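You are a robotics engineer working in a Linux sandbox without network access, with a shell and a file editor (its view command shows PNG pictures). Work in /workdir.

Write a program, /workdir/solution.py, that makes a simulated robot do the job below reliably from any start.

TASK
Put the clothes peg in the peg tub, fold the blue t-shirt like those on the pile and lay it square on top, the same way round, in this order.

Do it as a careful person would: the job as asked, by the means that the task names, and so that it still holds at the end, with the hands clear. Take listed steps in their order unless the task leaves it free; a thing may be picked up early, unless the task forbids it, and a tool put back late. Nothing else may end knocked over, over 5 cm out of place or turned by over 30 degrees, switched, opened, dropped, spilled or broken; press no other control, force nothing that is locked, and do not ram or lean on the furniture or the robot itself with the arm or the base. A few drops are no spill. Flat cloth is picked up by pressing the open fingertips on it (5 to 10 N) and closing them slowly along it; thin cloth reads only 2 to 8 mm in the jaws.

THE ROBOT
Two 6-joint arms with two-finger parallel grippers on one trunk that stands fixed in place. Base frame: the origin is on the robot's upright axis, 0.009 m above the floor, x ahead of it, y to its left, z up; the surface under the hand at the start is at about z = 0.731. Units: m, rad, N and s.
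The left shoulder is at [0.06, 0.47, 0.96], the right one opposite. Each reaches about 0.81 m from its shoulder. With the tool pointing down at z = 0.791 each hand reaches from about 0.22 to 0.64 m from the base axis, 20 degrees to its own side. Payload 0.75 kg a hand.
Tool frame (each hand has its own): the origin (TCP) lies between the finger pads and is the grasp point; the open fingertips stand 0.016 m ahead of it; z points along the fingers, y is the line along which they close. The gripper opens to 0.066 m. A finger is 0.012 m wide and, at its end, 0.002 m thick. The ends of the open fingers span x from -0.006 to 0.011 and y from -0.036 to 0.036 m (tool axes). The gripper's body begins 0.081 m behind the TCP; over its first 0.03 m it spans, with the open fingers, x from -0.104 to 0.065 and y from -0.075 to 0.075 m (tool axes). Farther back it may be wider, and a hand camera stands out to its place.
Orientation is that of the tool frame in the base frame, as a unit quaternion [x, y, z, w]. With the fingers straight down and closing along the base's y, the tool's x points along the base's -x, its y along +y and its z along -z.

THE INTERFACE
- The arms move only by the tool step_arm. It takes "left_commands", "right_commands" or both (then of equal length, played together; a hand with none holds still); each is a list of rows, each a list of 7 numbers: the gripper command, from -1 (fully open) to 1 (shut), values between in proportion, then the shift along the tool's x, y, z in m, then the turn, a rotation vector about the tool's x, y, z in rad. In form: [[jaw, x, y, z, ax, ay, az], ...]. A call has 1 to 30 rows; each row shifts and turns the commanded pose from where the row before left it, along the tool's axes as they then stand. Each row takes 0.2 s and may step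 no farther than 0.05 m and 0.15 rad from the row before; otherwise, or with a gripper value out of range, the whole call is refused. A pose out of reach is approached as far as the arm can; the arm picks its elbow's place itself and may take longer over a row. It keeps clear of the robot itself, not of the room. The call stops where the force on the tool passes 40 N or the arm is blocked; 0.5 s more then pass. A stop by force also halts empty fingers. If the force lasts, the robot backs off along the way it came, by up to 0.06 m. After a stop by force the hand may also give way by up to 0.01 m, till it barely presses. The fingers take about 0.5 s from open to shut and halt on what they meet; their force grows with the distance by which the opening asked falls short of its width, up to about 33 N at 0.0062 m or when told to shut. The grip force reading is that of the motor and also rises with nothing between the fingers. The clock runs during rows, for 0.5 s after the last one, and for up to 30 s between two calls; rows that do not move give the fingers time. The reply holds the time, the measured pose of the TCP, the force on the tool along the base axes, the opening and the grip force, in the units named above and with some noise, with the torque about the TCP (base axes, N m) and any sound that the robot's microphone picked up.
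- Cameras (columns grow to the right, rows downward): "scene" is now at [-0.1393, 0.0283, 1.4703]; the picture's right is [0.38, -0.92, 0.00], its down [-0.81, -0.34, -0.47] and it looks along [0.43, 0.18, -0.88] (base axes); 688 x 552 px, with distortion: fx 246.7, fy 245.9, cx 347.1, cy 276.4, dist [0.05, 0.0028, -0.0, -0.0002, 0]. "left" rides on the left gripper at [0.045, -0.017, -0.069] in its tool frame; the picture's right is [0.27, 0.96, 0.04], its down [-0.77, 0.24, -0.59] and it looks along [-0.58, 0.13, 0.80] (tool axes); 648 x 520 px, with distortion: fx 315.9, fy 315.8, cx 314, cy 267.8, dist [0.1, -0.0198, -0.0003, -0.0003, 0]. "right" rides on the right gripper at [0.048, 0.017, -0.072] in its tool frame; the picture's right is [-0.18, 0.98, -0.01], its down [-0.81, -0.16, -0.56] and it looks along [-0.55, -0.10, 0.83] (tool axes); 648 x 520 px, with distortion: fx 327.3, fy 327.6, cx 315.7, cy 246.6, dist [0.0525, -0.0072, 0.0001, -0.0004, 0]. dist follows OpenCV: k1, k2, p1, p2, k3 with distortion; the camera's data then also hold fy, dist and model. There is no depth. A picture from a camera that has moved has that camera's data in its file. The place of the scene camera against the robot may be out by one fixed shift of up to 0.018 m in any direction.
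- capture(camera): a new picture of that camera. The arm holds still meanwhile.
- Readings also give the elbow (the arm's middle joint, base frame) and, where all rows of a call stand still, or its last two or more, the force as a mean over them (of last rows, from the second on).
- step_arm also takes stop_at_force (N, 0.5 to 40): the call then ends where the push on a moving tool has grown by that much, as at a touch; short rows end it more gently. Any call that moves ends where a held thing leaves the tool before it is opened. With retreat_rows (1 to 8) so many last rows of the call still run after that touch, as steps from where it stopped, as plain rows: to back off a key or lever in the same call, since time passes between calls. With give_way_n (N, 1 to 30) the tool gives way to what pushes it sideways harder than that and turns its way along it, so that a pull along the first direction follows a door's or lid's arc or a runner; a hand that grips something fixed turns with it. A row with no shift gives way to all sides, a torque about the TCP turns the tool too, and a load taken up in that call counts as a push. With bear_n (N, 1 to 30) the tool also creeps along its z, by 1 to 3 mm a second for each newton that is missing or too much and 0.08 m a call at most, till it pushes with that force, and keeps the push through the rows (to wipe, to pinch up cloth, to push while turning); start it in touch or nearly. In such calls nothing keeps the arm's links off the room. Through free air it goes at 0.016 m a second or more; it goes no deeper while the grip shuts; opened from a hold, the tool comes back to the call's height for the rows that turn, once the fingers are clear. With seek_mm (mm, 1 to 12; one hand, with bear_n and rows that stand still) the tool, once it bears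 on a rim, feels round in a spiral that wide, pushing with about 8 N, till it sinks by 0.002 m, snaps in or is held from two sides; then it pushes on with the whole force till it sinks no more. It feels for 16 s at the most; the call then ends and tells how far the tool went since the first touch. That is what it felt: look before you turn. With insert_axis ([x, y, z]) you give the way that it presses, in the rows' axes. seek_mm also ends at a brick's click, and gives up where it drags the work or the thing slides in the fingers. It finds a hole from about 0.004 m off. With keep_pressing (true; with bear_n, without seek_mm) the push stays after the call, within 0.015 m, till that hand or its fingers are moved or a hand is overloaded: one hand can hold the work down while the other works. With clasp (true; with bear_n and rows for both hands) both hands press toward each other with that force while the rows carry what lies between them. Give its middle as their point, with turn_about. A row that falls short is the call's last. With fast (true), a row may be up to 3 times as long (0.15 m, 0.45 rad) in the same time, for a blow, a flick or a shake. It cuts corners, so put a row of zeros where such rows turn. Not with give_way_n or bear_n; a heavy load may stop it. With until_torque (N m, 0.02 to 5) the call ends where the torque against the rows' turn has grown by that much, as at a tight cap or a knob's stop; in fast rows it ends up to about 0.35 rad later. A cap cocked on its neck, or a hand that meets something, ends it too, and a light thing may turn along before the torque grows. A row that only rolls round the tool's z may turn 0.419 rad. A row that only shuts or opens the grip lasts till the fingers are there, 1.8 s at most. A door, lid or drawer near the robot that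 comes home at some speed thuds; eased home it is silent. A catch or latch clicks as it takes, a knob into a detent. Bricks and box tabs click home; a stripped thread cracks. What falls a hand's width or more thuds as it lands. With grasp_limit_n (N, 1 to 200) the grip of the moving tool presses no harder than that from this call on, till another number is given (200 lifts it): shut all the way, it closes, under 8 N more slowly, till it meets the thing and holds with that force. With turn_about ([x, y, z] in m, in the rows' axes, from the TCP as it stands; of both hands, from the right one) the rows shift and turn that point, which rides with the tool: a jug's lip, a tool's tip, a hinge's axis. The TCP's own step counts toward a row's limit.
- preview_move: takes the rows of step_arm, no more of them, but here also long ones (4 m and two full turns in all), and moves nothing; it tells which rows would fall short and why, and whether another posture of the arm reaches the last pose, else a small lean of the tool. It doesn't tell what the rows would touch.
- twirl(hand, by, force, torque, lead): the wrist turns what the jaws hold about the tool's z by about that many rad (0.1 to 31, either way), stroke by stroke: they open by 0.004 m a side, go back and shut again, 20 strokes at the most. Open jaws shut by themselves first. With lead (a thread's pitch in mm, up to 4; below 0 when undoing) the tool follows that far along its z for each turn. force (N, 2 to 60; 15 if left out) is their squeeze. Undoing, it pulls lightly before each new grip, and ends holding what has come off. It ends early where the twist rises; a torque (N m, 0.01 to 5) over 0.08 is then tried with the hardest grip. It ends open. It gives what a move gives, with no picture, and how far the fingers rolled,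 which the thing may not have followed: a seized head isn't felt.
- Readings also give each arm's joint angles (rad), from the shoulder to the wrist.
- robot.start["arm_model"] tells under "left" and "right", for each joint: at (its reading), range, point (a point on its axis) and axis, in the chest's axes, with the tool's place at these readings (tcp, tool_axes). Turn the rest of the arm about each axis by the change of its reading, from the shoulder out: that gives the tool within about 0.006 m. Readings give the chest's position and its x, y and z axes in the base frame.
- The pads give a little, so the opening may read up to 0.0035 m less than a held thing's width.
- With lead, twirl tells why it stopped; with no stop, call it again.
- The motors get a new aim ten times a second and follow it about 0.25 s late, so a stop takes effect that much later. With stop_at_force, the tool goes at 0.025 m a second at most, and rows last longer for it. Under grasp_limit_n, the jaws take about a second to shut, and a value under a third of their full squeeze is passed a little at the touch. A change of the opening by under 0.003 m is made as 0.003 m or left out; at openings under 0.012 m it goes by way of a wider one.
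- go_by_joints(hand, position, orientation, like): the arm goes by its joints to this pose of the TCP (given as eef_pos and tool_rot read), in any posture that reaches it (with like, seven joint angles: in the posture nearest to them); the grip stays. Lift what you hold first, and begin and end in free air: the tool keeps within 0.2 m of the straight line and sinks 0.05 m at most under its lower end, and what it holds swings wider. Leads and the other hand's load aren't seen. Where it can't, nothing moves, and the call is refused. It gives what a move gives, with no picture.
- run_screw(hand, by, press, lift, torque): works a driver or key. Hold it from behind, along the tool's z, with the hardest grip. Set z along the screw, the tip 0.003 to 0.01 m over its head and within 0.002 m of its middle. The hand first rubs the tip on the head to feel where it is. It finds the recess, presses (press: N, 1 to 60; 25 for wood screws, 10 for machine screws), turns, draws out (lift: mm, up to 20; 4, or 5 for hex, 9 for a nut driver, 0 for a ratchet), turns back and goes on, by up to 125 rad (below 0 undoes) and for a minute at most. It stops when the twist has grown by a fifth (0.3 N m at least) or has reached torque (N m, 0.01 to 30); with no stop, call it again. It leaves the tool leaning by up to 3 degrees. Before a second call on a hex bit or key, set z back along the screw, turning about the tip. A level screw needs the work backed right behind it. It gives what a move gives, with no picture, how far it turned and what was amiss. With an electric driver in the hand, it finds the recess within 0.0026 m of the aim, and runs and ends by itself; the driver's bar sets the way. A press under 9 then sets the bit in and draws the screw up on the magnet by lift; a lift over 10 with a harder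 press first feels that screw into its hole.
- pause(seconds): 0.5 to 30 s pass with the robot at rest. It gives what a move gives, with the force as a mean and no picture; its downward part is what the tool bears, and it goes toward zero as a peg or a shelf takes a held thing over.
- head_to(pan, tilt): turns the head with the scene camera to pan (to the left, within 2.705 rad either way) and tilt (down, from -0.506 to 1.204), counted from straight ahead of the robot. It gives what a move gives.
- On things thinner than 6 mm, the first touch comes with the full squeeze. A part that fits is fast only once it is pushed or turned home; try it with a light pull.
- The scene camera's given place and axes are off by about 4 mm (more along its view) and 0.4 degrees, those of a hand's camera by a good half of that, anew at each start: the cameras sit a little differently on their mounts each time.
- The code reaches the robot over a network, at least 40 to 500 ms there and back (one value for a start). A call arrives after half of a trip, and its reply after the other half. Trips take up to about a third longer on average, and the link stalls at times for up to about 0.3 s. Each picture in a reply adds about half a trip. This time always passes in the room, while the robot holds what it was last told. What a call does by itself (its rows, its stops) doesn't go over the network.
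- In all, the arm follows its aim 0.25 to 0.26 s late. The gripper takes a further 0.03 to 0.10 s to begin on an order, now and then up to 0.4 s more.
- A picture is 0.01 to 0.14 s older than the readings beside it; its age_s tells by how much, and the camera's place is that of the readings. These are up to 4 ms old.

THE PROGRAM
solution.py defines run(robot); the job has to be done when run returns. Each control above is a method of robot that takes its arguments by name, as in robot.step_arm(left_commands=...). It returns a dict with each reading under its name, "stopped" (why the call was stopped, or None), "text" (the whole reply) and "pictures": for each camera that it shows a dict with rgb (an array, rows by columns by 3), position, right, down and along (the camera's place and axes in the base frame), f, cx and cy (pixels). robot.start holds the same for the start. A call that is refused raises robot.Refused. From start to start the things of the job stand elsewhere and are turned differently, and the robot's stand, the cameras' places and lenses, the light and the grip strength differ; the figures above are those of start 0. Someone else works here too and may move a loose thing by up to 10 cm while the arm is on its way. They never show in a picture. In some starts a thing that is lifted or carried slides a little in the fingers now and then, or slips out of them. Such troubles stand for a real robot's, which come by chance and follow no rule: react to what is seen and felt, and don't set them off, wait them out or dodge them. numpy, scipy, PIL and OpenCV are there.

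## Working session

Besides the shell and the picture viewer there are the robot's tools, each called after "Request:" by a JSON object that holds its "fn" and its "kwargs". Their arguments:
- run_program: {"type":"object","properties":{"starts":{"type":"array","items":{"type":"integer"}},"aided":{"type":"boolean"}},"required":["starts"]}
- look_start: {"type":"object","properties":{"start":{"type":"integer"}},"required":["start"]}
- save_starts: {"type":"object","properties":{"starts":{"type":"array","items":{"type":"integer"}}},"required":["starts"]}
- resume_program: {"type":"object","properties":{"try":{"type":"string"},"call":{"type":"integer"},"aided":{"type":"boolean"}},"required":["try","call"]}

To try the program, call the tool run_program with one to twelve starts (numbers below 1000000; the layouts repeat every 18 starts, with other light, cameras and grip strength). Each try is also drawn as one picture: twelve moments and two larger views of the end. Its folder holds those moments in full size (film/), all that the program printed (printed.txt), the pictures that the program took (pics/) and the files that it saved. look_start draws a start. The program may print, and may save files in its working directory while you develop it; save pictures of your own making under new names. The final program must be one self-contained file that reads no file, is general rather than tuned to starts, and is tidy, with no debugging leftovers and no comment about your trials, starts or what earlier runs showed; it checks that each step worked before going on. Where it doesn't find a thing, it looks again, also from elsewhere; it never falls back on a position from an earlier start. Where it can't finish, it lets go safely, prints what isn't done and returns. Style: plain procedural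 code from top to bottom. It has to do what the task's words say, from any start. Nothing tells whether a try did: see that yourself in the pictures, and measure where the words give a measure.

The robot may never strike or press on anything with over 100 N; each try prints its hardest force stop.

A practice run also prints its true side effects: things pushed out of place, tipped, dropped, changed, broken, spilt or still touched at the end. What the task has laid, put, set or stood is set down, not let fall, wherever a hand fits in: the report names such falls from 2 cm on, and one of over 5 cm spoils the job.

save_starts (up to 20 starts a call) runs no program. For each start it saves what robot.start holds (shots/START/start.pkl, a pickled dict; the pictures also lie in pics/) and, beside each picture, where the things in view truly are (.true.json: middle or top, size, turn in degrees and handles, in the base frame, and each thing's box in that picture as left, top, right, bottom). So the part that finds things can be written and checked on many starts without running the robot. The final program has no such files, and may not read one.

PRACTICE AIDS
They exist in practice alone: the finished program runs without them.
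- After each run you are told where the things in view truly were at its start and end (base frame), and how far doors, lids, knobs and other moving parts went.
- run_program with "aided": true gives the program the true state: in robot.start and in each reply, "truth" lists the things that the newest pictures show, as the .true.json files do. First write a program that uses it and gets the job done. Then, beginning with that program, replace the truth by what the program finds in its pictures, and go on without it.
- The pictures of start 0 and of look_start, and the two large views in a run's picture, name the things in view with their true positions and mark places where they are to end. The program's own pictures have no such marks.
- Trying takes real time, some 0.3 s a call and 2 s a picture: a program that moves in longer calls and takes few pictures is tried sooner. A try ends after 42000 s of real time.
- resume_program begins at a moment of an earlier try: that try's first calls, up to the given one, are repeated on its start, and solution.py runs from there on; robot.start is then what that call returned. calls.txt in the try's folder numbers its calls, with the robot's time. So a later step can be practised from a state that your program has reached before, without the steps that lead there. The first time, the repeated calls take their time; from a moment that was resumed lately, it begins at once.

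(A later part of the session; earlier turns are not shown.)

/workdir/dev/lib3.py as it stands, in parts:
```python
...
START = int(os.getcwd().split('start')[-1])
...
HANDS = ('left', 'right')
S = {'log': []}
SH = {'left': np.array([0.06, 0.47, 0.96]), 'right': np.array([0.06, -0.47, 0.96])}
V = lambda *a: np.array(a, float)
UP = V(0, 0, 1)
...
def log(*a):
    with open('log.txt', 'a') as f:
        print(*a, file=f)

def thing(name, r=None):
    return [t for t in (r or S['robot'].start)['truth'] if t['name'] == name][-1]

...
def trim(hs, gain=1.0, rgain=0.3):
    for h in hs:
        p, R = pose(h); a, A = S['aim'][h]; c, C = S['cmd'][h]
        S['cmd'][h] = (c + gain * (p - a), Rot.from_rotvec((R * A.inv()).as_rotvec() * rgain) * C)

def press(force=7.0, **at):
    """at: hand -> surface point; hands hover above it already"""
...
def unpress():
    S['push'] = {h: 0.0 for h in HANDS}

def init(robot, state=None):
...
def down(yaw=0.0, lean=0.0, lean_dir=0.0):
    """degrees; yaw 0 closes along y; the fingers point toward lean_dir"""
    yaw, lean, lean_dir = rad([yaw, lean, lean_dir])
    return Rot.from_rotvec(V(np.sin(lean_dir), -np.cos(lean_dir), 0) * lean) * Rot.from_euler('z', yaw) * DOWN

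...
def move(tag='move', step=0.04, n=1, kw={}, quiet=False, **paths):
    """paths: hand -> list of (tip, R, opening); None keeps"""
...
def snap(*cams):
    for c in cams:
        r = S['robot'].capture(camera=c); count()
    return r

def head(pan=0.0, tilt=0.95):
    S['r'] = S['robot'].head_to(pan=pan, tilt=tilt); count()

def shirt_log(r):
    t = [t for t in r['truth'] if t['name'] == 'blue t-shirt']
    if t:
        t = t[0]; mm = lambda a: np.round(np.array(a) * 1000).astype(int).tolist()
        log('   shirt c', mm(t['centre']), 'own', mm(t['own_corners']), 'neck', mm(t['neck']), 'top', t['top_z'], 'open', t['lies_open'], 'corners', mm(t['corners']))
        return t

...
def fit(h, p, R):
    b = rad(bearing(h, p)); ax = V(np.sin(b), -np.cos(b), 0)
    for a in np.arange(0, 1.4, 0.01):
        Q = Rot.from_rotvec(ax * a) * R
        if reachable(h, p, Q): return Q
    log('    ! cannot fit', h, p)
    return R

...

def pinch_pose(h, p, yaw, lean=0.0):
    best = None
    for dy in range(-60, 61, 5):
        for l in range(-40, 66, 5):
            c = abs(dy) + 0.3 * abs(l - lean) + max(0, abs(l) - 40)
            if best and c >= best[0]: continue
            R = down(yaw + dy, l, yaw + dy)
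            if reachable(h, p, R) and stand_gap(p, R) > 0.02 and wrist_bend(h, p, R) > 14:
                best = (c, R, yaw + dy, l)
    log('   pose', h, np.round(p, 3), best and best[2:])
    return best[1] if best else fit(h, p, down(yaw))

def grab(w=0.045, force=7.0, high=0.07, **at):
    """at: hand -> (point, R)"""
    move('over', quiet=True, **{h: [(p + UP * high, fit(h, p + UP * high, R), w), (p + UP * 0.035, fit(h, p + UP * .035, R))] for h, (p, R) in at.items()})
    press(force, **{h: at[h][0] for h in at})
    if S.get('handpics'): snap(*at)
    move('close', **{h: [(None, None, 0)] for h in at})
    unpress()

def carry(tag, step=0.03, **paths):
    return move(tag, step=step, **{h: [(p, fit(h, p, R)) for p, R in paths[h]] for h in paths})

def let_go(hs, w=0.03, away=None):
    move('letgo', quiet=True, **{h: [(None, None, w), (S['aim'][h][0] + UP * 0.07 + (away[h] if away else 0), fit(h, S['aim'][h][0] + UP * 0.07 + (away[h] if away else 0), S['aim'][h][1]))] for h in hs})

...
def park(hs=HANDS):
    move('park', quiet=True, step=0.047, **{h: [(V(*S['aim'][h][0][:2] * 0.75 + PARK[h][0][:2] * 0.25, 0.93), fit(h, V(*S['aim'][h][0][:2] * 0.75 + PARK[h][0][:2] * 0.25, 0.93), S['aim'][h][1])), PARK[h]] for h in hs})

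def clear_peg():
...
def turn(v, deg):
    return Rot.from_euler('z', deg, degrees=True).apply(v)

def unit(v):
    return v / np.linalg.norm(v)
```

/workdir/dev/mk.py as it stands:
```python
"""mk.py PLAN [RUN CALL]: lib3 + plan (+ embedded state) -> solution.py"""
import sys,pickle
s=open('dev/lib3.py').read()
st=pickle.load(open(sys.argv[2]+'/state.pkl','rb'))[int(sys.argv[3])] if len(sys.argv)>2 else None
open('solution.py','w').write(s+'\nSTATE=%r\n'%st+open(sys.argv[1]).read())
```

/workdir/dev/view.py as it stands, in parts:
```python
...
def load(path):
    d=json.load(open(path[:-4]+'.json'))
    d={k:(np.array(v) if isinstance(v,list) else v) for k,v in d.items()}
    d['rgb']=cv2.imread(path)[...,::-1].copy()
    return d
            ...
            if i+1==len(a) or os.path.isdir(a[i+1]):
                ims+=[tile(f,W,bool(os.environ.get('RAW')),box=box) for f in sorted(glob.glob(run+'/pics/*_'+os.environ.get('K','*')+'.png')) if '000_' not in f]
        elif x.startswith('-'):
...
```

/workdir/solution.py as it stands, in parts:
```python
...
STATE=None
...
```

View /workdir/dev/t.png

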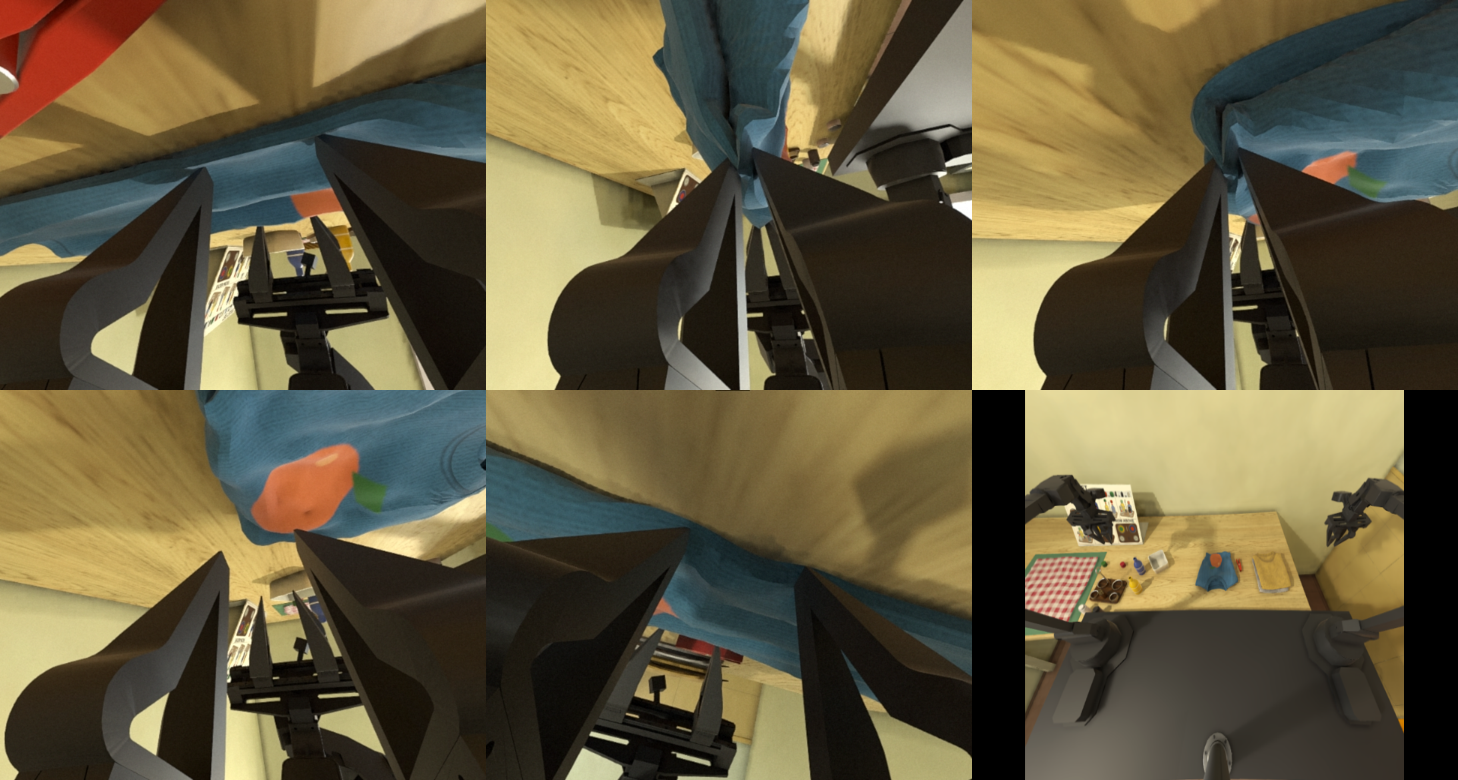

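```bash
cd /workdir && python3 - <<'EOF'
s=open('dev/lib3.py').read()
a=s.index('def grab('); b=s.index('def carry')
s=s[:a]+'''def grab(w=0.045, force=8.0, high=0.07, **at):
    """at: hand -> (point, R)"""
    move('over', quiet=True, **{h: [(p + UP * high, fit(h, p + UP * high, R), w), (p + UP * 0.035, fit(h, p + UP * .035, R))] for h, (p, R) in at.items()})
    for k in range(4):
        m0 = {h: np.array(S['r'][h + '_moment']) for h in at}
        press(force + 1.5 * k, **{h: at[h][0] for h in at})
        for h in at: log('      moment', h[0], np.round(S['aim'][h][1].inv().apply(S['r'][h + '_moment'] - m0[h]), 2), S['r'][h + '_ft_force'])
        if S.get('handpics'): snap(*at)
        move('close', **{h: [(None, None, 0)] for h in at})
        at = {h: at[h] for h in at if S['r'][h + '_gripper_width'] < 0.001}
        if not at: break
        for h in at: S['push'][h] = 0
        move('again', quiet=True, **{h: [(p + UP * 0.035, fit(h, p + UP * .035, R)), (None, None, w)] for h, (p, R) in at.items()})
    unpress()
    if at: raise RuntimeError('no grip')

'''+s[b:]
open('dev/lib3.py','w').write(s)
EOF
cat > dev/planD.py <<'EOF'
def run(robot):
    init(robot,STATE); zt=S['zt']; S['handpics']=0
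    a=V(.497,-.002,zt); A=pinch_pose('right',a,90,0)
    grab(right=(a,A),w=.06)
    carry('lift',right=[(a+V(-.01,0,.05),A),(a+V(-.08,0,.17),down(90)),(a+V(-.15,0,.30),down(90))])
    shirt_log(snap('scene','right'))
    carry('turn',right=[(V(.45,-.15,zt+.31),down(0)),(V(.53,-.312,zt+.30),down(-84))])
    shirt_log(snap('scene'))
    c=V(.421,-.323,zt+.041); u=turn(V(1,0,0),6)
    carry('lay',step=.02,right=[(c+u*s+UP*z,down(-84)) for s,z in [(.10,.215),(.05,.19),(-.02,.14)]])
    shirt_log(snap('scene'))
    carry('lay',step=.02,right=[(c+u*s+UP*z,down(-84)) for s,z in [(-.075,.07),(-.10,.025)]])
    shirt_log(snap('scene'))
    let_go(['right'])
    park(['right'])
    shirt_log(snap('scene'))
    head(2.5,0); snap('scene')
EOF
python3 dev/mk.py dev/planD.py runs/011_start12 43
```

```text
(no output)
```

Request:
{"fn": "resume_program", "kwargs": {"try": "011_start12", "call": 43, "aided": true}}

```text
start 12: the program ran to its end; ended at 112 s after 17 calls; force stops 0; side effects: clothes peg on the floor; clothes peg was dropped, not set down; picture: runs/014_start12/film.png
truly, at the start (base frame, m): clothes peg middle [0.462, -0.138, 0.746], turned 12.0 degrees; peg tub top [0.472, 0.372, 0.742], turned -57.0 degrees; blue t-shirt middle [0.41, 0.064, 0.74], its own corners (two of the hem, then the upper outer ends) [[0.65, -0.091, 0.74], [0.634, 0.242, 0.74], [0.284, 0.311, 0.741], [0.308, -0.193, 0.741]], the middle of its top edge [0.208, 0.055, 0.74], 100% lying open; peg tub middle [0.472, 0.372, 0.759], turned -57.0 degrees; vinegar bottle middle [0.427, 0.47, 0.788], turned -69.0 degrees; oil bottle middle [0.323, 0.46, 0.788], turned -103.0 degrees; folded yellow t-shirt middle [0.421, -0.323, 0.769], turned -84.0 degrees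; folded white t-shirt middle [0.421, -0.318, 0.748], turned -87.0 degrees; red cap middle [0.464, 0.592, 0.748], turned -126.0 degrees; cruet stand middle [0.321, 0.615, 0.805], turned -97.0 degrees
truly, at the end (base frame, m): clothes peg middle [0.547, -0.645, 0.006], turned 38.0 degrees; blue t-shirt middle [0.379, -0.32, 0.798], its own corners (two of the hem, then the upper outer ends) [[0.428, -0.292, 0.784], [0.481, -0.347, 0.783], [0.443, -0.324, 0.781], [0.423, -0.293, 0.803]], the middle of its top edge [0.456, -0.298, 0.787], 23% lying open; folded yellow t-shirt middle [0.421, -0.323, 0.769], turned -84.0 degrees; folded white t-shirt middle [0.421, -0.318, 0.748], turned -87.0 degrees
```

```bash
cd /workdir; cut -c1-200 runs/014_start12/log.txt | head -30; W=420 C=4 RAW=1 python3 dev/view.py runs/014_start12
```

```text
   pose right [ 0.497 -0.002  0.738] (90, 20)
 45 press0  t 84.5 r [493  -3 742] e [-4 -1 -3] 1.4 Fz 8.4 w 58.9 s0.589
      moment r [-0.22  0.13  0.06] [-4.3, -2.9, 8.4]
 46 close   t 90.1 r [494  -1 742] e [-3  1 -3] 0.8 Fz 8.0 w 6.5 s0.589
 47 lift    t 93.4 r [ 350    0 1041] e [3 2 3] 0.5 Fz -1.2 w 6.1 s0.591
   shirt c [340, -4, 978] own [[352, -24, 892], [323, 29, 861], [347, 0, 893], [343, -13, 935]] neck [331, -6, 892] top 1.073 open 0.12 corners [[305, -95, 914], [398, -66, 1049], [396, 56, 1023], [27
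 50 turn    t 99.1 r [ 534 -315 1043] e [ 4 -3  5] 1.0 Fz -2.2 w 5.3 s0.576
   shirt c [536, -307, 970] own [[525, -280, 887], [544, -337, 848], [524, -303, 885], [539, -292, 931]] neck [547, -293, 890] top 1.072 open 0.12 corners [[498, -375, 992], [606, -370, 870], [563, -2
 52 lay     t102.0 r [ 404 -327  920] e [ 3 -2  1] 0.7 Fz -0.8 w 5.3 s0.410
   shirt c [422, -318, 854] own [[427, -290, 781], [484, -336, 787], [443, -324, 781], [427, -305, 812]] neck [452, -305, 785] top 0.95 open 0.16 corners [[423, -399, 845], [529, -380, 785], [431, -21
 54 lay     t104.2 r [ 324 -334  805] e [2 0 1] 0.5 Fz 1.7 w 5.3 s0.301
   shirt c [379, -321, 799] own [[427, -292, 785], [481, -346, 784], [443, -324, 781], [422, -296, 803]] neck [455, -298, 789] top 0.835 open 0.23 corners [[333, -402, 787], [505, -393, 804], [425, -2
   shirt c [379, -320, 798] own [[428, -292, 784], [481, -347, 783], [443, -324, 781], [423, -293, 803]] neck [456, -298, 787] top 0.831 open 0.23 corners [[333, -402, 787], [507, -395, 798], [430, -2
```

View /workdir/dev/t.png

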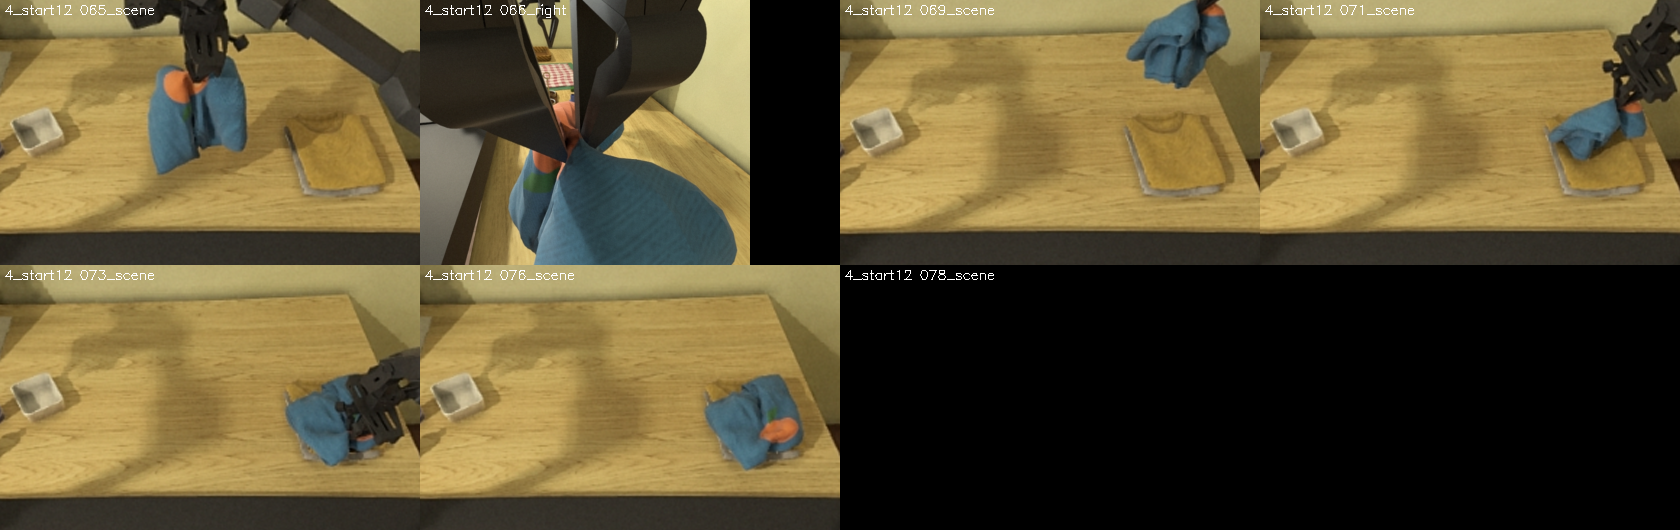

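```bash
cd /workdir
cat > dev/planB.py <<'EOF'

def run(robot):
    init(robot); head()
    try:
        job()
    except RuntimeError as e:
        log('FAILED', e)
    head(2.5, 0); snap('scene')

def push_pile(c, u, side, dist):
    """side +1: push toward the pile's left"""
    v = np.cross(UP, u) * side; yaw = np.degrees(np.arctan2(v[1], v[0])); R = down(yaw, 25, yaw)
    p = c - v * (0.0945 + 0.035) + UP * 0.013; q = c + v * (dist - 0.0945 - 0.004) + UP * 0.013
    move('push0', quiet=True, right=[(p + UP * 0.14, R, 0.066), (p + UP * 0.03,)])
    trim(['right'])
    move('push', step=0.02, right=[(p,), (q,)])
    move('push2', quiet=True, right=[(q - v * 0.025,), (q - v * 0.03 + UP * 0.12,)])

def job():
    k = START // 18
    zt = S['zt'] = thing('clothes peg')['foot_top_z'][0]
    clear_peg()
    flat = lambda p: V(p[0], p[1], zt)
    t = thing('blue t-shirt')
    c = np.array(t['own_corners']); hem = flat((c[0] + c[1]) / 2)
    u = unit(flat(t['neck']) - hem); v = np.cross(u, UP)
    P = lambda a, b: hem + u * a + v * b
    s = 0.04
    while np.linalg.norm((P(s, -0.095) - SH['right'])[:2]) > 0.695: s += 0.005
    a, b = P(0.405, -0.095), P(s, -0.095); log('from hem', s)
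    A, B = pinch_pose('left', a, 0), pinch_pose('right', b, 0, most=35) * Rot.from_euler('z', np.pi)
    move('roll', quiet=True, right=[(V(.5, -.25, .92), down(100))])
    grab(left=(a, A), right=(b, B))
    L = np.linalg.norm(a - b) / 2 + 0.002; m = (a + b) / 2; ang = np.degrees(np.arctan2(-u[1], -u[0]))
    def line(tag, pts, step=0.035):
        return carry(tag, step=step, left=[(V(x, y, zt + z) - turn(V(L, 0, 0), g), down(g)) for x, y, z, g in pts], right=[(V(x, y, zt + z) + turn(V(L, 0, 0), g), down(g + 180)) for x, y, z, g in pts])
    X = 0.21 + s + L; Y = 0.165
    carry('up', left=[(a + UP * .04, A)], right=[(b + UP * .04, B)])
    line('lift', [(m[0], m[1] - .02, 0.2, ang), (0.44, -0.04, 0.39, 0), (0.44, -0.03, 0.40, -30), (0.44, 0.0, 0.40, -60), (0.44, 0.0, 0.40, -90)])
    shirt_log(snap('scene'))
    line('turn', [(0.44, 0.02, 0.40, -120), (X, 0.08, 0.40, -150), (X, Y, 0.38, -180)])
    h = [0.18, 0.16, 0.14, 0.16][k % 4]; back = [0.2, 0.2, 0.2, 0.23][k % 4]
    line('lay1', [(X, Y - .02, 0.33, -180), (X, Y - back + .03, h + 0.01, -180), (X, Y - back, h, -180)], 0.025)
    shirt_log(snap('scene'))
    line('lay2', [(X, Y - 0.11, h * .9, -180), (X, Y - 0.04, 0.07, -180), (X, Y, 0.02, -180)], 0.025)
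    let_go(HANDS)
    carry('off', left=[(V(.5, .25, .92), down(-90))], right=[(V(.33, -.1, .92), down(0))])
    park()
    t = shirt_log(snap('scene'))
    pl = thing('folded white t-shirt'); pu = turn(V(1, 0, 0), pl['yaw'] + 90); pc = flat(pl['centre'])
    dist = -0.19 - pc[1]
    push_pile(pc, pu, 1, dist)
    r = snap('scene'); pl = thing('folded yellow t-shirt', r); log('pile', pl['centre'], pl['yaw'], thing('folded white t-shirt', r)['centre'])
    pd = pl['yaw'] + 90; pu = turn(V(1, 0, 0), pd); pv = np.cross(UP, pu); pc = flat(pl['centre']) + UP * 0.041
    n = flat(t['neck']); m = n - V(0.213, 0, 0); m[1] = Y - 0.085
    a, b = m + V(0, 0.066, 0), m - V(0, 0.066, 0)
    grab(left=(a, down(-90, 30, -90)), right=(b, down(90, 30, 90)), w=0.055)
    def pair(tag, pts, step=0.03):
        return carry(tag, step=step, left=[(p + turn(V(0, w, 0), g), down(g - 90, l, g - 90)) for p, g, w, l in pts], right=[(p - turn(V(0, w, 0), g), down(g + 90, l, g + 90)) for p, g, w, l in pts])
    W = 0.066 + [0.010, 0.010, 0.006, 0.014][k % 4]; l = [30, 55, 55, 45][k % 4]
    pair('half', [(m + UP * 0.04, 0, W, 30), (m + UP * 0.15, 0, W, l), (m + UP * 0.30, 0, W, l)])
    shirt_log(snap('scene'))
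    pair('over', [(pc + pu * 0.11 + UP * 0.26, pd, W, l)])
    pair('down', [(pc + pu * s + UP * z, pd, W, ll) for s, z, ll in [(0.10, 0.225, l), (0.05, 0.19, l), (-0.02, 0.135, l), (-0.075, 0.07, 40), (-0.105, 0.025, 35)]], 0.02)
    shirt_log(snap('scene'))
    let_go(HANDS); park()
    r = snap('scene'); shirt_log(r)
    pl = thing('folded white t-shirt', r)
    push_pile(flat(pl['centre']), turn(V(1, 0, 0), pl['yaw'] + 90), -1, dist)
    park(['right'])
    shirt_log(snap('scene'))
EOF
sed -i 's/def pinch_pose(h, p, yaw, lean=0.0):/def pinch_pose(h, p, yaw, lean=0.0, most=50):/; s/for l in range(-40, 66, 5):/for l in range(-35, most + 1, 5):/' dev/lib3.py; python3 dev/mk.py dev/planB.py; for s in 12 20 42 61; do python3 dev/dry.py $s; done
```

```text
   pose left [ 0.242 -0.039  0.738] (0, -10)
   pose right [ 0.587 -0.022  0.738] (15, 35)
    ! cannot fit left [ 0.52245325 -0.2359182   1.039     ]
    ! cannot fit left [ 0.51250803 -0.23696349  1.004     ]
    ! cannot fit left [ 0.46278193 -0.24218991  0.969     ]
    ! cannot fit left [ 0.30863104 -0.25839182  0.804     ]

   pose left [ 0.267 -0.033  0.735] (0, 0)
   pose right [ 0.591 -0.027  0.735] (20, 35)
    ! cannot fit left [ 0.48844215 -0.28697212  1.036     ]
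    ! cannot fit left [ 0.47851669 -0.28575343  1.001     ]
    ! cannot fit left [ 0.42888938 -0.27965996  0.966     ]
    ! cannot fit left [ 0.35941115 -0.27112911  0.911     ]
    ! cannot fit left [ 0.27504472 -0.26077021  0.801     ]

   pose left [ 0.265 -0.061  0.734] (0, 0)
   pose right [ 0.629 -0.089  0.734] (5, 35)
    ! cannot fit left [ 0.48075451 -0.3008486   1.035     ]
    ! cannot fit left [ 0.47077887 -0.30015104  1.        ]
    ! cannot fit left [ 0.42090067 -0.29666321  0.965     ]
    ! cannot fit left [ 0.35107119 -0.29178026  0.91      ]
    ! cannot fit left [ 0.29620516 -0.28794365  0.845     ]
    ! cannot fit left [ 0.26627824 -0.28585096  0.8       ]

   pose left [ 0.247 -0.012  0.739] (0, -5)
   pose right [0.561 0.011 0.739] (25, 35)
    ! cannot fit left [ 0.57737878 -0.19176493  1.04      ]
    ! cannot fit left [ 0.56767582 -0.19418415  1.005     ]
    ! cannot fit left [ 0.51916103 -0.20628025  0.97      ]
    ! cannot fit left [ 0.3687652  -0.24377814  0.805     ]
```

Request:
{"fn": "run_program", "kwargs": {"starts": [12,20,42,61], "aided": true}}

```text
start 12: the program ran to its end; ended at 104 s after 42 calls; force stops 0; side effects: none; picture: runs/015_start12/film.png
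truly, at the start (base frame, m): clothes peg middle [0.462, -0.138, 0.746], turned 12.0 degrees; peg tub top [0.472, 0.372, 0.742], turned -57.0 degrees; blue t-shirt middle [0.41, 0.064, 0.74], its own corners (two of the hem, then the upper outer ends) [[0.65, -0.091, 0.74], [0.634, 0.242, 0.74], [0.284, 0.311, 0.741], [0.308, -0.193, 0.741]], the middle of its top edge [0.208, 0.055, 0.74], 100% lying open; peg tub middle [0.472, 0.372, 0.759], turned -57.0 degrees; vinegar bottle middle [0.427, 0.47, 0.788], turned -69.0 degrees; oil bottle middle [0.323, 0.46, 0.788], turned -103.0 degrees; folded yellow t-shirt middle [0.421, -0.323, 0.769], turned -84.0 degrees; folded white t-shirt middle [0.421, -0.318, 0.748], turned -87.0 degrees; red cap middle [0.464, 0.592, 0.748], turned -126.0 degrees; cruet stand middle [0.321, 0.615, 0.805], turned -97.0 degrees
truly, at the end (base frame, m): clothes peg middle [0.693, -0.346, 0.746], turned 11.0 degrees; peg tub top [0.472, 0.372, 0.742], turned -57.0 degrees; blue t-shirt middle [0.42, -0.269, 0.797], its own corners (two of the hem, then the upper outer ends) [[0.471, -0.247, 0.786], [0.462, -0.22, 0.745], [0.542, -0.263, 0.765], [0.434, -0.286, 0.802]], the middle of its top edge [0.508, -0.246, 0.784], 21% lying open; oil bottle middle [0.323, 0.46, 0.788], turned -103.0 degrees; vinegar bottle middle [0.427, 0.47, 0.788], turned -69.0 degrees; red cap middle [0.464, 0.592, 0.748], turned -126.0 degrees; peg tub middle [0.472, 0.372, 0.759], turned -57.0 degrees; folded yellow t-shirt middle [0.432, -0.327, 0.769], turned -84.0 degrees; cruet leaflet middle [0.69, 0.719, 0.863], turned -87.0 degrees

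start 20: the program ran to its end; ended at 86 s after 38 calls; force stops 0; side effects: tee pile was pushed out of place; child tee is still touched; picture: runs/015_start20/film.png
truly, at the start (base frame, m): clothes peg middle [0.546, -0.133, 0.743], turned 3.0 degrees; peg tub top [0.541, 0.366, 0.739], turned -102.0 degrees; blue t-shirt middle [0.437, 0.065, 0.737], its own corners (two of the hem, then the upper outer ends) [[0.673, -0.096, 0.737], [0.666, 0.237, 0.737], [0.318, 0.315, 0.738], [0.328, -0.189, 0.738]], the middle of its top edge [0.235, 0.061, 0.737], 100% lying open; folded yellow t-shirt middle [0.37, -0.349, 0.766], turned -97.0 degrees; folded white t-shirt middle [0.368, -0.351, 0.745], turned -100.0 degrees; oil bottle middle [0.385, 0.476, 0.79], turned -104.0 degrees; peg tub middle [0.541, 0.366, 0.754], turned -102.0 degrees; shaker cap middle [0.246, 0.43, 0.745], turned -131.0 degrees; vinegar bottle middle [0.465, 0.481, 0.79], turned -73.0 degrees
truly, at the end (base frame, m): clothes peg middle [0.696, -0.365, 0.743], turned -3.0 degrees; peg tub top [0.541, 0.366, 0.739], turned -102.0 degrees; blue t-shirt middle [0.452, 0.101, 0.744], its own corners (two of the hem, then the upper outer ends) [[0.298, 0.098, 0.755], [0.256, 0.084, 0.736], [0.565, 0.163, 0.736], [0.549, 0.041, 0.741]], the middle of its top edge [0.631, 0.116, 0.737], 43% lying open; peg tub middle [0.541, 0.366, 0.754], turned -102.0 degrees; oil bottle middle [0.385, 0.476, 0.79], turned -104.0 degrees; vinegar bottle middle [0.465, 0.481, 0.79], turned -73.0 degrees; shaker cap middle [0.246, 0.43, 0.745], turned -131.0 degrees

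start 42: the program ran to its end; ended at 112 s after 44 calls; force stops 0; side effects: none; picture: runs/015_start42/film.png
truly, at the start (base frame, m): clothes peg middle [0.554, -0.206, 0.743], turned 8.0 degrees; peg tub top [0.588, 0.268, 0.738], turned -111.0 degrees; blue t-shirt middle [0.446, 0.02, 0.736], its own corners (two of the hem, then the upper outer ends) [[0.664, -0.163, 0.736], [0.689, 0.169, 0.736], [0.351, 0.281, 0.737], [0.312, -0.222, 0.737]], the middle of its top edge [0.243, 0.036, 0.736], 100% lying open; folded yellow t-shirt middle [0.366, -0.365, 0.765], turned -94.0 degrees; folded white t-shirt middle [0.364, -0.362, 0.744], turned -97.0 degrees; oil bottle middle [0.404, 0.397, 0.788], turned -90.0 degrees; shaker cap middle [0.282, 0.401, 0.744], turned -75.0 degrees; vinegar bottle middle [0.507, 0.378, 0.788], turned -96.0 degrees; peg tub middle [0.588, 0.268, 0.754], turned -111.0 degrees
truly, at the end (base frame, m): clothes peg middle [0.692, -0.386, 0.743], turned 1.0 degrees; peg tub top [0.588, 0.268, 0.738], turned -111.0 degrees; blue t-shirt middle [0.461, -0.199, 0.759], its own corners (two of the hem, then the upper outer ends) [[0.424, -0.19, 0.735], [0.389, -0.379, 0.78], [0.519, -0.277, 0.745], [0.506, -0.181, 0.735]], the middle of its top edge [0.517, -0.111, 0.737], 29% lying open; oil bottle middle [0.404, 0.397, 0.788], turned -90.0 degrees; pepper shaker middle [0.326, 0.576, 0.761], turned -94.0 degrees; shaker cap middle [0.3, 0.518, 0.744], turned -109.0 degrees; cruet stand middle [0.439, 0.568, 0.806], turned -94.0 degrees; folded yellow t-shirt middle [0.364, -0.373, 0.765], turned -105.0 degrees; shaker cap middle [0.282, 0.401, 0.744], turned -75.0 degrees; salt shaker middle [0.319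, 0.661, 0.761], turned -53.0 degrees; red cap middle [0.531, 0.445, 0.745], turned -39.0 degrees; green cap middle [0.597, 0.562, 0.745], turned -118.0 degrees; peg tub middle [0.588, 0.268, 0.754], turned -111.0 degrees

start 61: the program ran to its end; ended at 107 s after 41 calls; force stops 0; side effects: none; picture: runs/015_start61/film.png
truly, at the start (base frame, m): clothes peg middle [0.531, -0.105, 0.747], turned -3.0 degrees; peg tub top [0.492, 0.349, 0.743], turned -72.0 degrees; blue t-shirt middle [0.413, 0.095, 0.741], its own corners (two of the hem, then the upper outer ends) [[0.656, -0.054, 0.74], [0.632, 0.278, 0.741], [0.28, 0.339, 0.742], [0.317, -0.165, 0.742]], the middle of its top edge [0.211, 0.081, 0.74], 100% lying open; folded yellow t-shirt middle [0.49, -0.296, 0.77], turned -76.0 degrees; folded white t-shirt middle [0.489, -0.287, 0.749], turned -79.0 degrees; oil bottle middle [0.292, 0.474, 0.795], turned -75.0 degrees; peg tub middle [0.492, 0.349, 0.758], turned -72.0 degrees; vinegar bottle middle [0.393, 0.504, 0.795], turned -79.0 degrees; shaker cap middle [0.196, 0.452, 0.749], turned -84.0 degrees; shaker cap middle [0.236, 0.525, 0.749], turned -75.0 degrees
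truly, at the end (base frame, m): clothes peg middle [0.693, -0.332, 0.747], turned -12.0 degrees; peg tub top [0.492, 0.349, 0.743], turned -72.0 degrees; blue t-shirt middle [0.462, -0.26, 0.792], its own corners (two of the hem, then the upper outer ends) [[0.539, -0.184, 0.787], [0.53, -0.358, 0.785], [0.544, -0.282, 0.781], [0.502, -0.253, 0.787]], the middle of its top edge [0.569, -0.212, 0.782], 32% lying open; vinegar bottle middle [0.393, 0.504, 0.795], turned -79.0 degrees; oil bottle middle [0.292, 0.474, 0.795], turned -75.0 degrees; shaker cap middle [0.236, 0.525, 0.749], turned -75.0 degrees; cruet stand middle [0.329, 0.63, 0.814], turned -76.0 degrees; red cap middle [0.494, 0.567, 0.75], turned -41.0 degrees; shaker cap middle [0.196, 0.452, 0.749], turned -84.0 degrees; green cap middle [0.445, 0.658, 0.75], turned -74.0 degrees; peg tub middle [0.492, 0.349, 0.758], turned -72.0 degrees; folded yellow t-shirt middle [0.49, -0.265, 0.77], turned -76.0 degrees; folded white t-shirt middle [0.486, -0.251, 0.749], turned -78.0 degrees; cruet leaflet middle [0.676, 0.756, 0.877], turned -86.0 degrees
```

```bash
cd /workdir; cat > dev/lg.sh <<'EOF'
#!/bin/bash
# lg.sh RUNPREFIX [pattern] [max]
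for d in runs/$1*; do echo "== $d"; grep -E "${2:-close|!|FAIL|pile}" $d/log.txt | cut -c1-${WD:-130} | head -${3:-10}; done
EOF
chmod +x dev/lg.sh; dev/lg.sh 015; W=250 C=8 K=scene B='(0.15,0.75,-0.42,0.25)' python3 dev/view.py runs/015_*; python3 - <<'EOF'
import re
s=open('/workdir/dev/view.py').read()
s=s.replace("if '000_' not in f]","if '000_' not in f and json.load(open(f[:-4]+'.json'))['along'][2]<-0.2]")
open('/workdir/dev/view.py','w').write(s)
EOF
W=250 C=8 K=scene B='(0.15,0.75,-0.45,0.25)' python3 dev/view.py runs/015_*
```

```text
== runs/015_start12
  8 close   t 22.8 l [239 -35 740] e [-3  3 -2] 0.9 Fz 9.1 w 3.0 s0.554
  8 close   t 22.8 r [582 -17 740] e [-5  5 -4] 0.6 Fz 6.9 w 4.2 s0.583
pile [0.415, -0.198, 0.769] -83.0 [0.415, -0.198, 0.748]
 27 close   t 69.9 l [417 143 746] e [-2 -3 -1] 0.4 Fz 10.5 w 8.7 s0.420
 27 close   t 69.9 r [421  12 741] e [ 2 -2 -3] 0.5 Fz 7.7 w 6.1 s0.521
    ! stopped in row 6 (right hand): the held thing left the tool; the commanded pose is now the measured one
== runs/015_start20
  8 close   t 23.5 l [266 -34 737] e [-1 -1 -1] 0.8 Fz 9.0 w 6.2 s0.544
  8 close   t 23.5 r [587 -20 738] e [-4  6 -3] 1.1 Fz 7.5 w 3.5 s0.579
pile [0.39, -0.195, 0.766] -95.0 [0.389, -0.2, 0.745]
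 26 close   t 69.8 l [435 143 745] e [ 5 -3  1] 0.5 Fz 12.2 w 6.2 s0.430
 26 close   t 69.8 r [429  12 741] e [-1 -2 -2] 0.9 Fz 15.1 w 0.0 s0.528
 29 close   t 74.0 r [430  10 741] e [ 0 -4 -2] 1.1 Fz 8.4 w 0.0 s0.528
 32 close   t 77.8 r [429   9 741] e [-1 -5 -3] 1.0 Fz 9.1 w 0.0 s0.528
 35 close   t 81.8 r [434   7 741] e [ 4 -7 -2] 1.3 Fz 10.9 w 0.0 s0.528
FAILED no grip
== runs/015_start42
  8 close   t 24.5 l [263 -59 729] e [-3  2 -8] 0.9 Fz 8.0 w 5.6 s0.569
  8 close   t 24.5 r [627 -88 736] e [-2  1 -5] 0.7 Fz 5.7 w 3.6 s0.582
pile [0.4, -0.201, 0.765] -98.0 [0.396, -0.204, 0.744]
 29 close   t 77.9 l [429 145 732] e [ 2 -1 -2] 0.5 Fz 7.3 w 7.4 s0.428
 29 close   t 77.9 r [433  13 739] e [ 6 -1 -4] 0.4 Fz 7.0 w 3.1 s0.526
    ! cannot fit left [ 0.51894995 -0.14500974  1.035     ]
    ! left hand out of reach, approached as far as the arm can: row 8 (row 8: the arm is stretched; short by 0.006 m and 0.0 rad)
    ! cannot fit left [ 0.50904727 -0.14361801  1.        ]
    ! left hand out of reach, approached as far as the arm can: row 1 (row 1: the arm is stretched; short by 0.016 m and 0.0 rad)
    ! right hand out of reach, approached as far as the arm can: row 15 (row 15: the arm is stretched; short by 0.014 m and 0.052 
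== runs/015_start61
  8 close   t 24.5 l [245 -14 742] e [-2 -3  0] 0.5 Fz 9.3 w 7.0 s0.524
  8 close   t 24.5 r [560  10 739] e [-1 -1 -6] 0.9 Fz 6.9 w 4.8 s0.580
pile [0.473, -0.202, 0.77] -77.0 [0.472, -0.196, 0.749]
 26 close   t 74.6 l [436 143 748] e [ 5 -3  1] 0.3 Fz 11.0 w 6.7 s0.430
 26 close   t 74.6 r [429  12 740] e [-2 -2 -8] 0.8 Fz 4.8 w 5.4 s0.529
    ! right hand out of reach, approached as far as the arm can: row 12 (row 12: the arm is stretched; short by 0.018 m and 0.052 
    ! right hand out of reach, approached as far as the arm can: row 8 (row 8: joint 2 at its end (1 is at the shoulder); short by
```

View /workdir/dev/t.png

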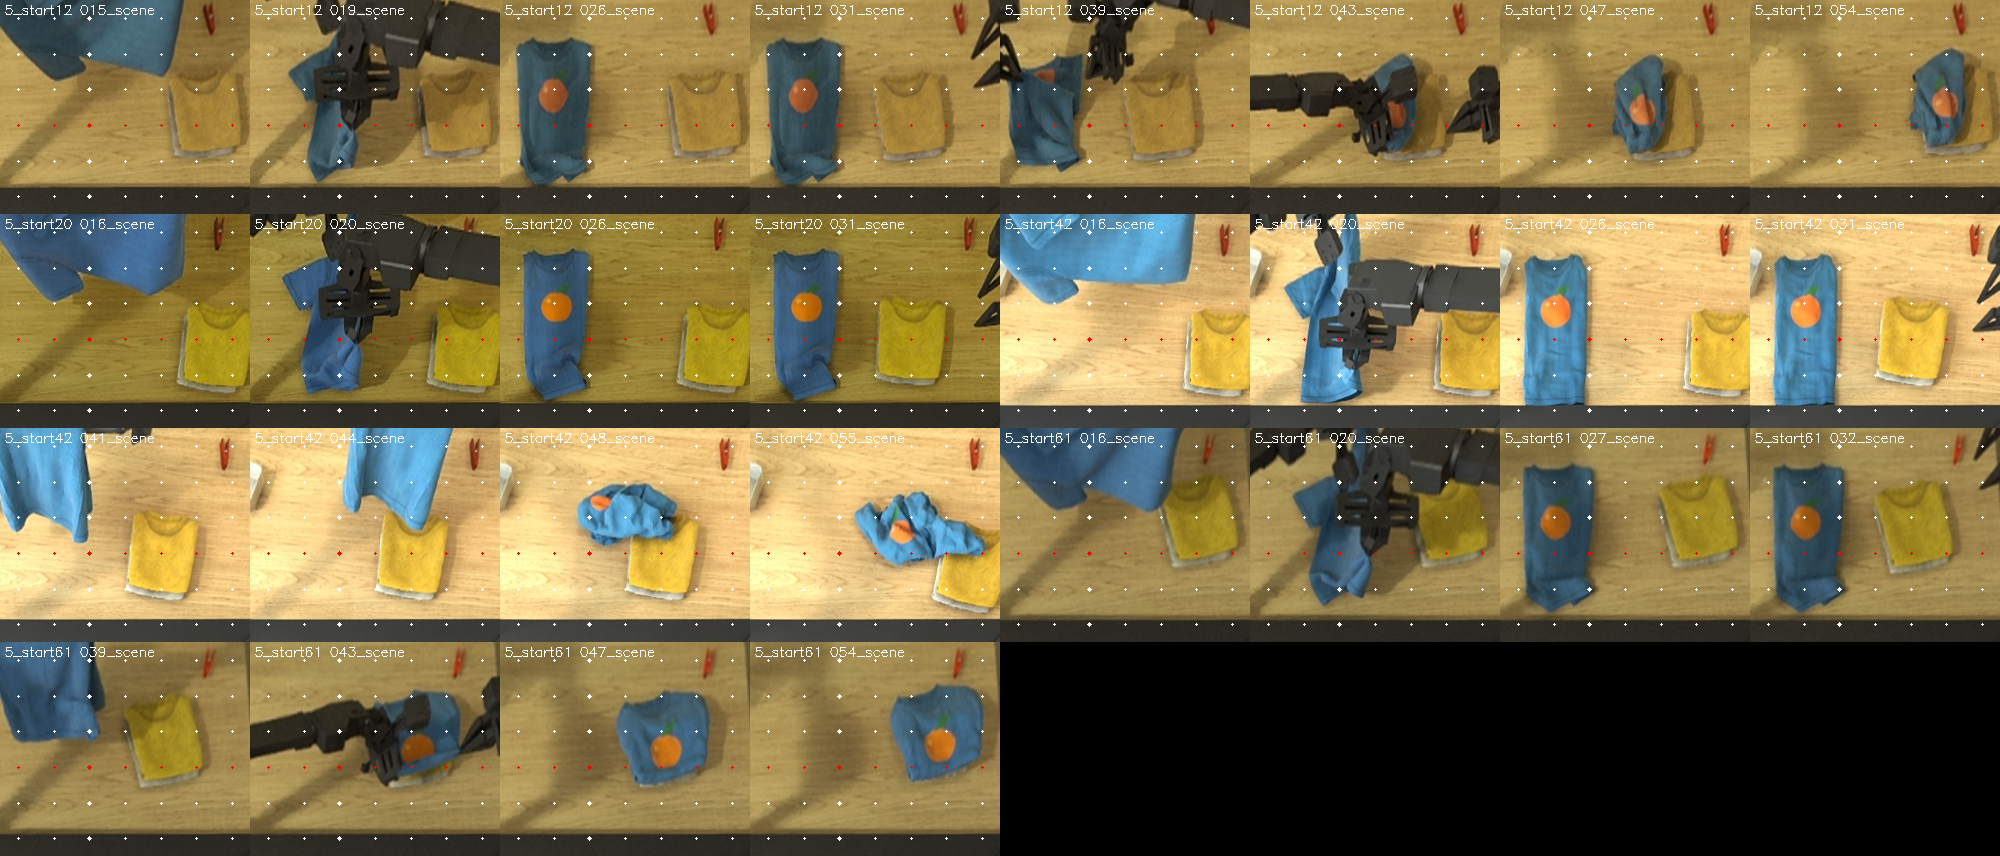

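```bash
cd /workdir
WD=230 dev/lg.sh 015_start61 'shirt|half|down' 20;  WD=230 dev/lg.sh 015_start42 'shirt|half' 5; WD=150 dev/lg.sh 015_start12 'half|over|!' 20; W=480 C=4 B='(0.2,0.7,-0.45,0.05)' Z=0.8 python3 dev/view.py runs/015_start61 54; cp dev/t.png /tmp/a.png; python3 - <<'EOF'
import cv2,numpy as np
a=cv2.imread('/tmp/a.png')[:,:480]
o=[a]
for f in ['015_start61/pics/039','015_start42/pics/041','015_start42/pics/044']:
    im=cv2.imread('/workdir/runs/'+f+'_scene.png'); o.append(cv2.resize(im[60:300,230:470],(480,480),interpolation=cv2.INTER_CUBIC))
cv2.imwrite('/workdir/dev/t.png',np.hstack([x[:479] for x in o]))
EOF
```

```text
== runs/015_start61
   shirt c [438, -10, 1026] own [[437, -172, 1035], [459, -177, 876], [473, 103, 819], [421, 93, 999]] neck [432, 182, 1068] top 1.158 open 0.14 corners [[483, -198, 1018], [435, 199, 1016], [429, 194, 1022], [398, -196, 1072]]
   shirt c [453, -29, 806] own [[271, -49, 797], [265, 36, 740], [576, 124, 740], [555, -30, 757]] neck [639, -45, 842] top 0.912 open 0.41 corners [[247, -57, 806], [662, -40, 792], [567, 131, 741], [258, 46, 740]]
   shirt c [454, 88, 746] own [[270, 93, 740], [264, 35, 740], [576, 122, 740], [554, 31, 744]] neck [644, 100, 740] top 0.778 open 0.49 corners [[635, -10, 751], [633, 182, 747], [269, 158, 750], [289, -3, 746]]
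 27 half    t 77.5 l [ 433  153 1043] e [ 2 -7  4] 0.9 Fz -0.8 w 6.4 s0.465
 27 half    t 77.5 r [ 428    4 1036] e [-3  4 -3] 0.7 Fz -2.8 w 2.6 s0.540
   shirt c [433, 87, 950] own [[429, 144, 841], [404, -6, 862], [433, 61, 862], [433, 79, 900]] neck [449, 110, 842] top 1.057 open 0.12 corners [[469, -36, 869], [472, 187, 860], [404, 181, 892], [365, -17, 902]]
 30 down    t 85.3 l [ 355 -153  814] e [ 3 -6  9] 1.0 Fz -0.1 w 6.4 s0.564
 30 down    t 85.3 r [ 392 -302  808] e [3 1 3] 0.6 Fz 0.5 w 2.6 s0.360
   shirt c [447, -200, 795] own [[522, -127, 787], [513, -297, 785], [527, -221, 781], [483, -192, 788]] neck [553, -152, 782] top 0.829 open 0.31 corners [[399, -315, 801], [565, -304, 778], [519, -74, 773], [341, -124, 810]]
   shirt c [446, -198, 793] own [[522, -126, 787], [513, -296, 785], [527, -221, 781], [484, -191, 788]] neck [553, -151, 782] top 0.821 open 0.32 corners [[375, -301, 805], [564, -304, 780], [526, -78, 777], [332, -122, 787]]
   shirt c [462, -260, 792] own [[539, -184, 787], [530, -358, 785], [544, -282, 781], [502, -253, 787]] neck [569, -212, 782] top 0.821 open 0.32 corners [[393, -363, 805], [580, -364, 779], [542, -141, 771], [343, -189, 785]]
== runs/015_start42
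   shirt c [440, 6, 1022] own [[439, -188, 1056], [448, -218, 888], [460, 126, 811], [416, 114, 989]] neck [434, 200, 1062] top 1.149 open 0.12 corners [[420, -206, 1100], [481, -204, 1081], [451, 208, 1116], [426, 219, 1010]]
   shirt c [450, 5, 793] own [[240, -18, 799], [230, 88, 736], [567, 152, 736], [560, 18, 744]] neck [648, -10, 820] top 0.891 open 0.43 corners [[224, -56, 812], [658, -18, 876], [567, 152, 736], [231, 111, 739]]
   shirt c [447, 100, 741] own [[242, 130, 736], [228, 97, 735], [568, 155, 735], [550, 31, 747]] neck [640, 101, 736] top 0.756 open 0.5 corners [[224, 14, 736], [644, 30, 741], [632, 184, 735], [221, 181, 744]]
 30 half    t 81.2 l [ 431  151 1034] e [ 4 -1  0] 0.4 Fz -1.2 w 3.1 s0.440
 30 half    t 81.2 r [ 430    9 1029] e [ 3  1 -5] 0.6 Fz -0.4 w 2.5 s0.514
== runs/015_start12
 28 half*   t 71.5 l [420 152 860] e [   1   -4 -178] 0.5 Fz -1.7 w 8.4 s0.491
 28 half*   t 71.5 r [421   3 861] e [   2   -1 -177] 0.4 Fz -0.7 w 0.0 s0.577
    ! stopped in row 6 (right hand): the held thing left the tool; the commanded pose is now the measured one
 30 over    t 74.6 l [ 514 -107 1056] e [-1  3 17] 1.4 Fz -1.7 w 8.4 s0.591
 30 over    t 74.6 r [ 532 -266 1052] e [-1 -6 13] 1.7 Fz -1.2 w 0.0 s0.564
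```

View /workdir/dev/t.png

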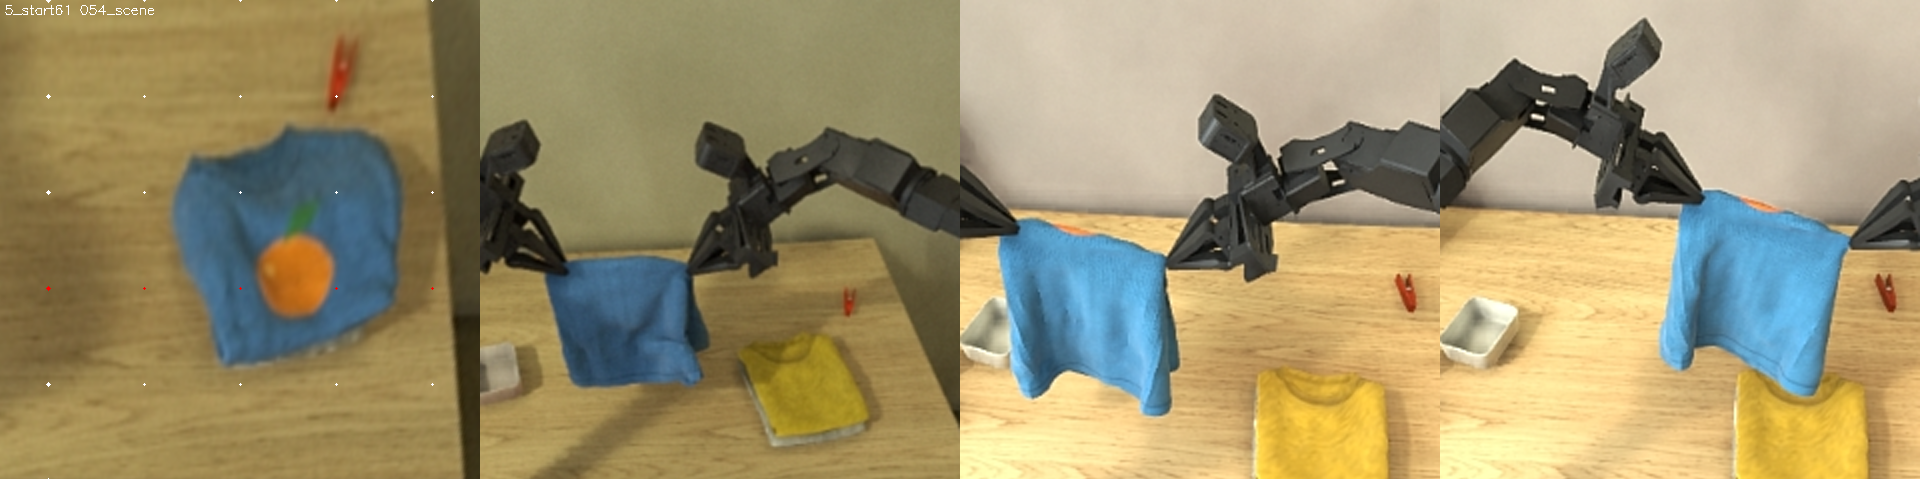

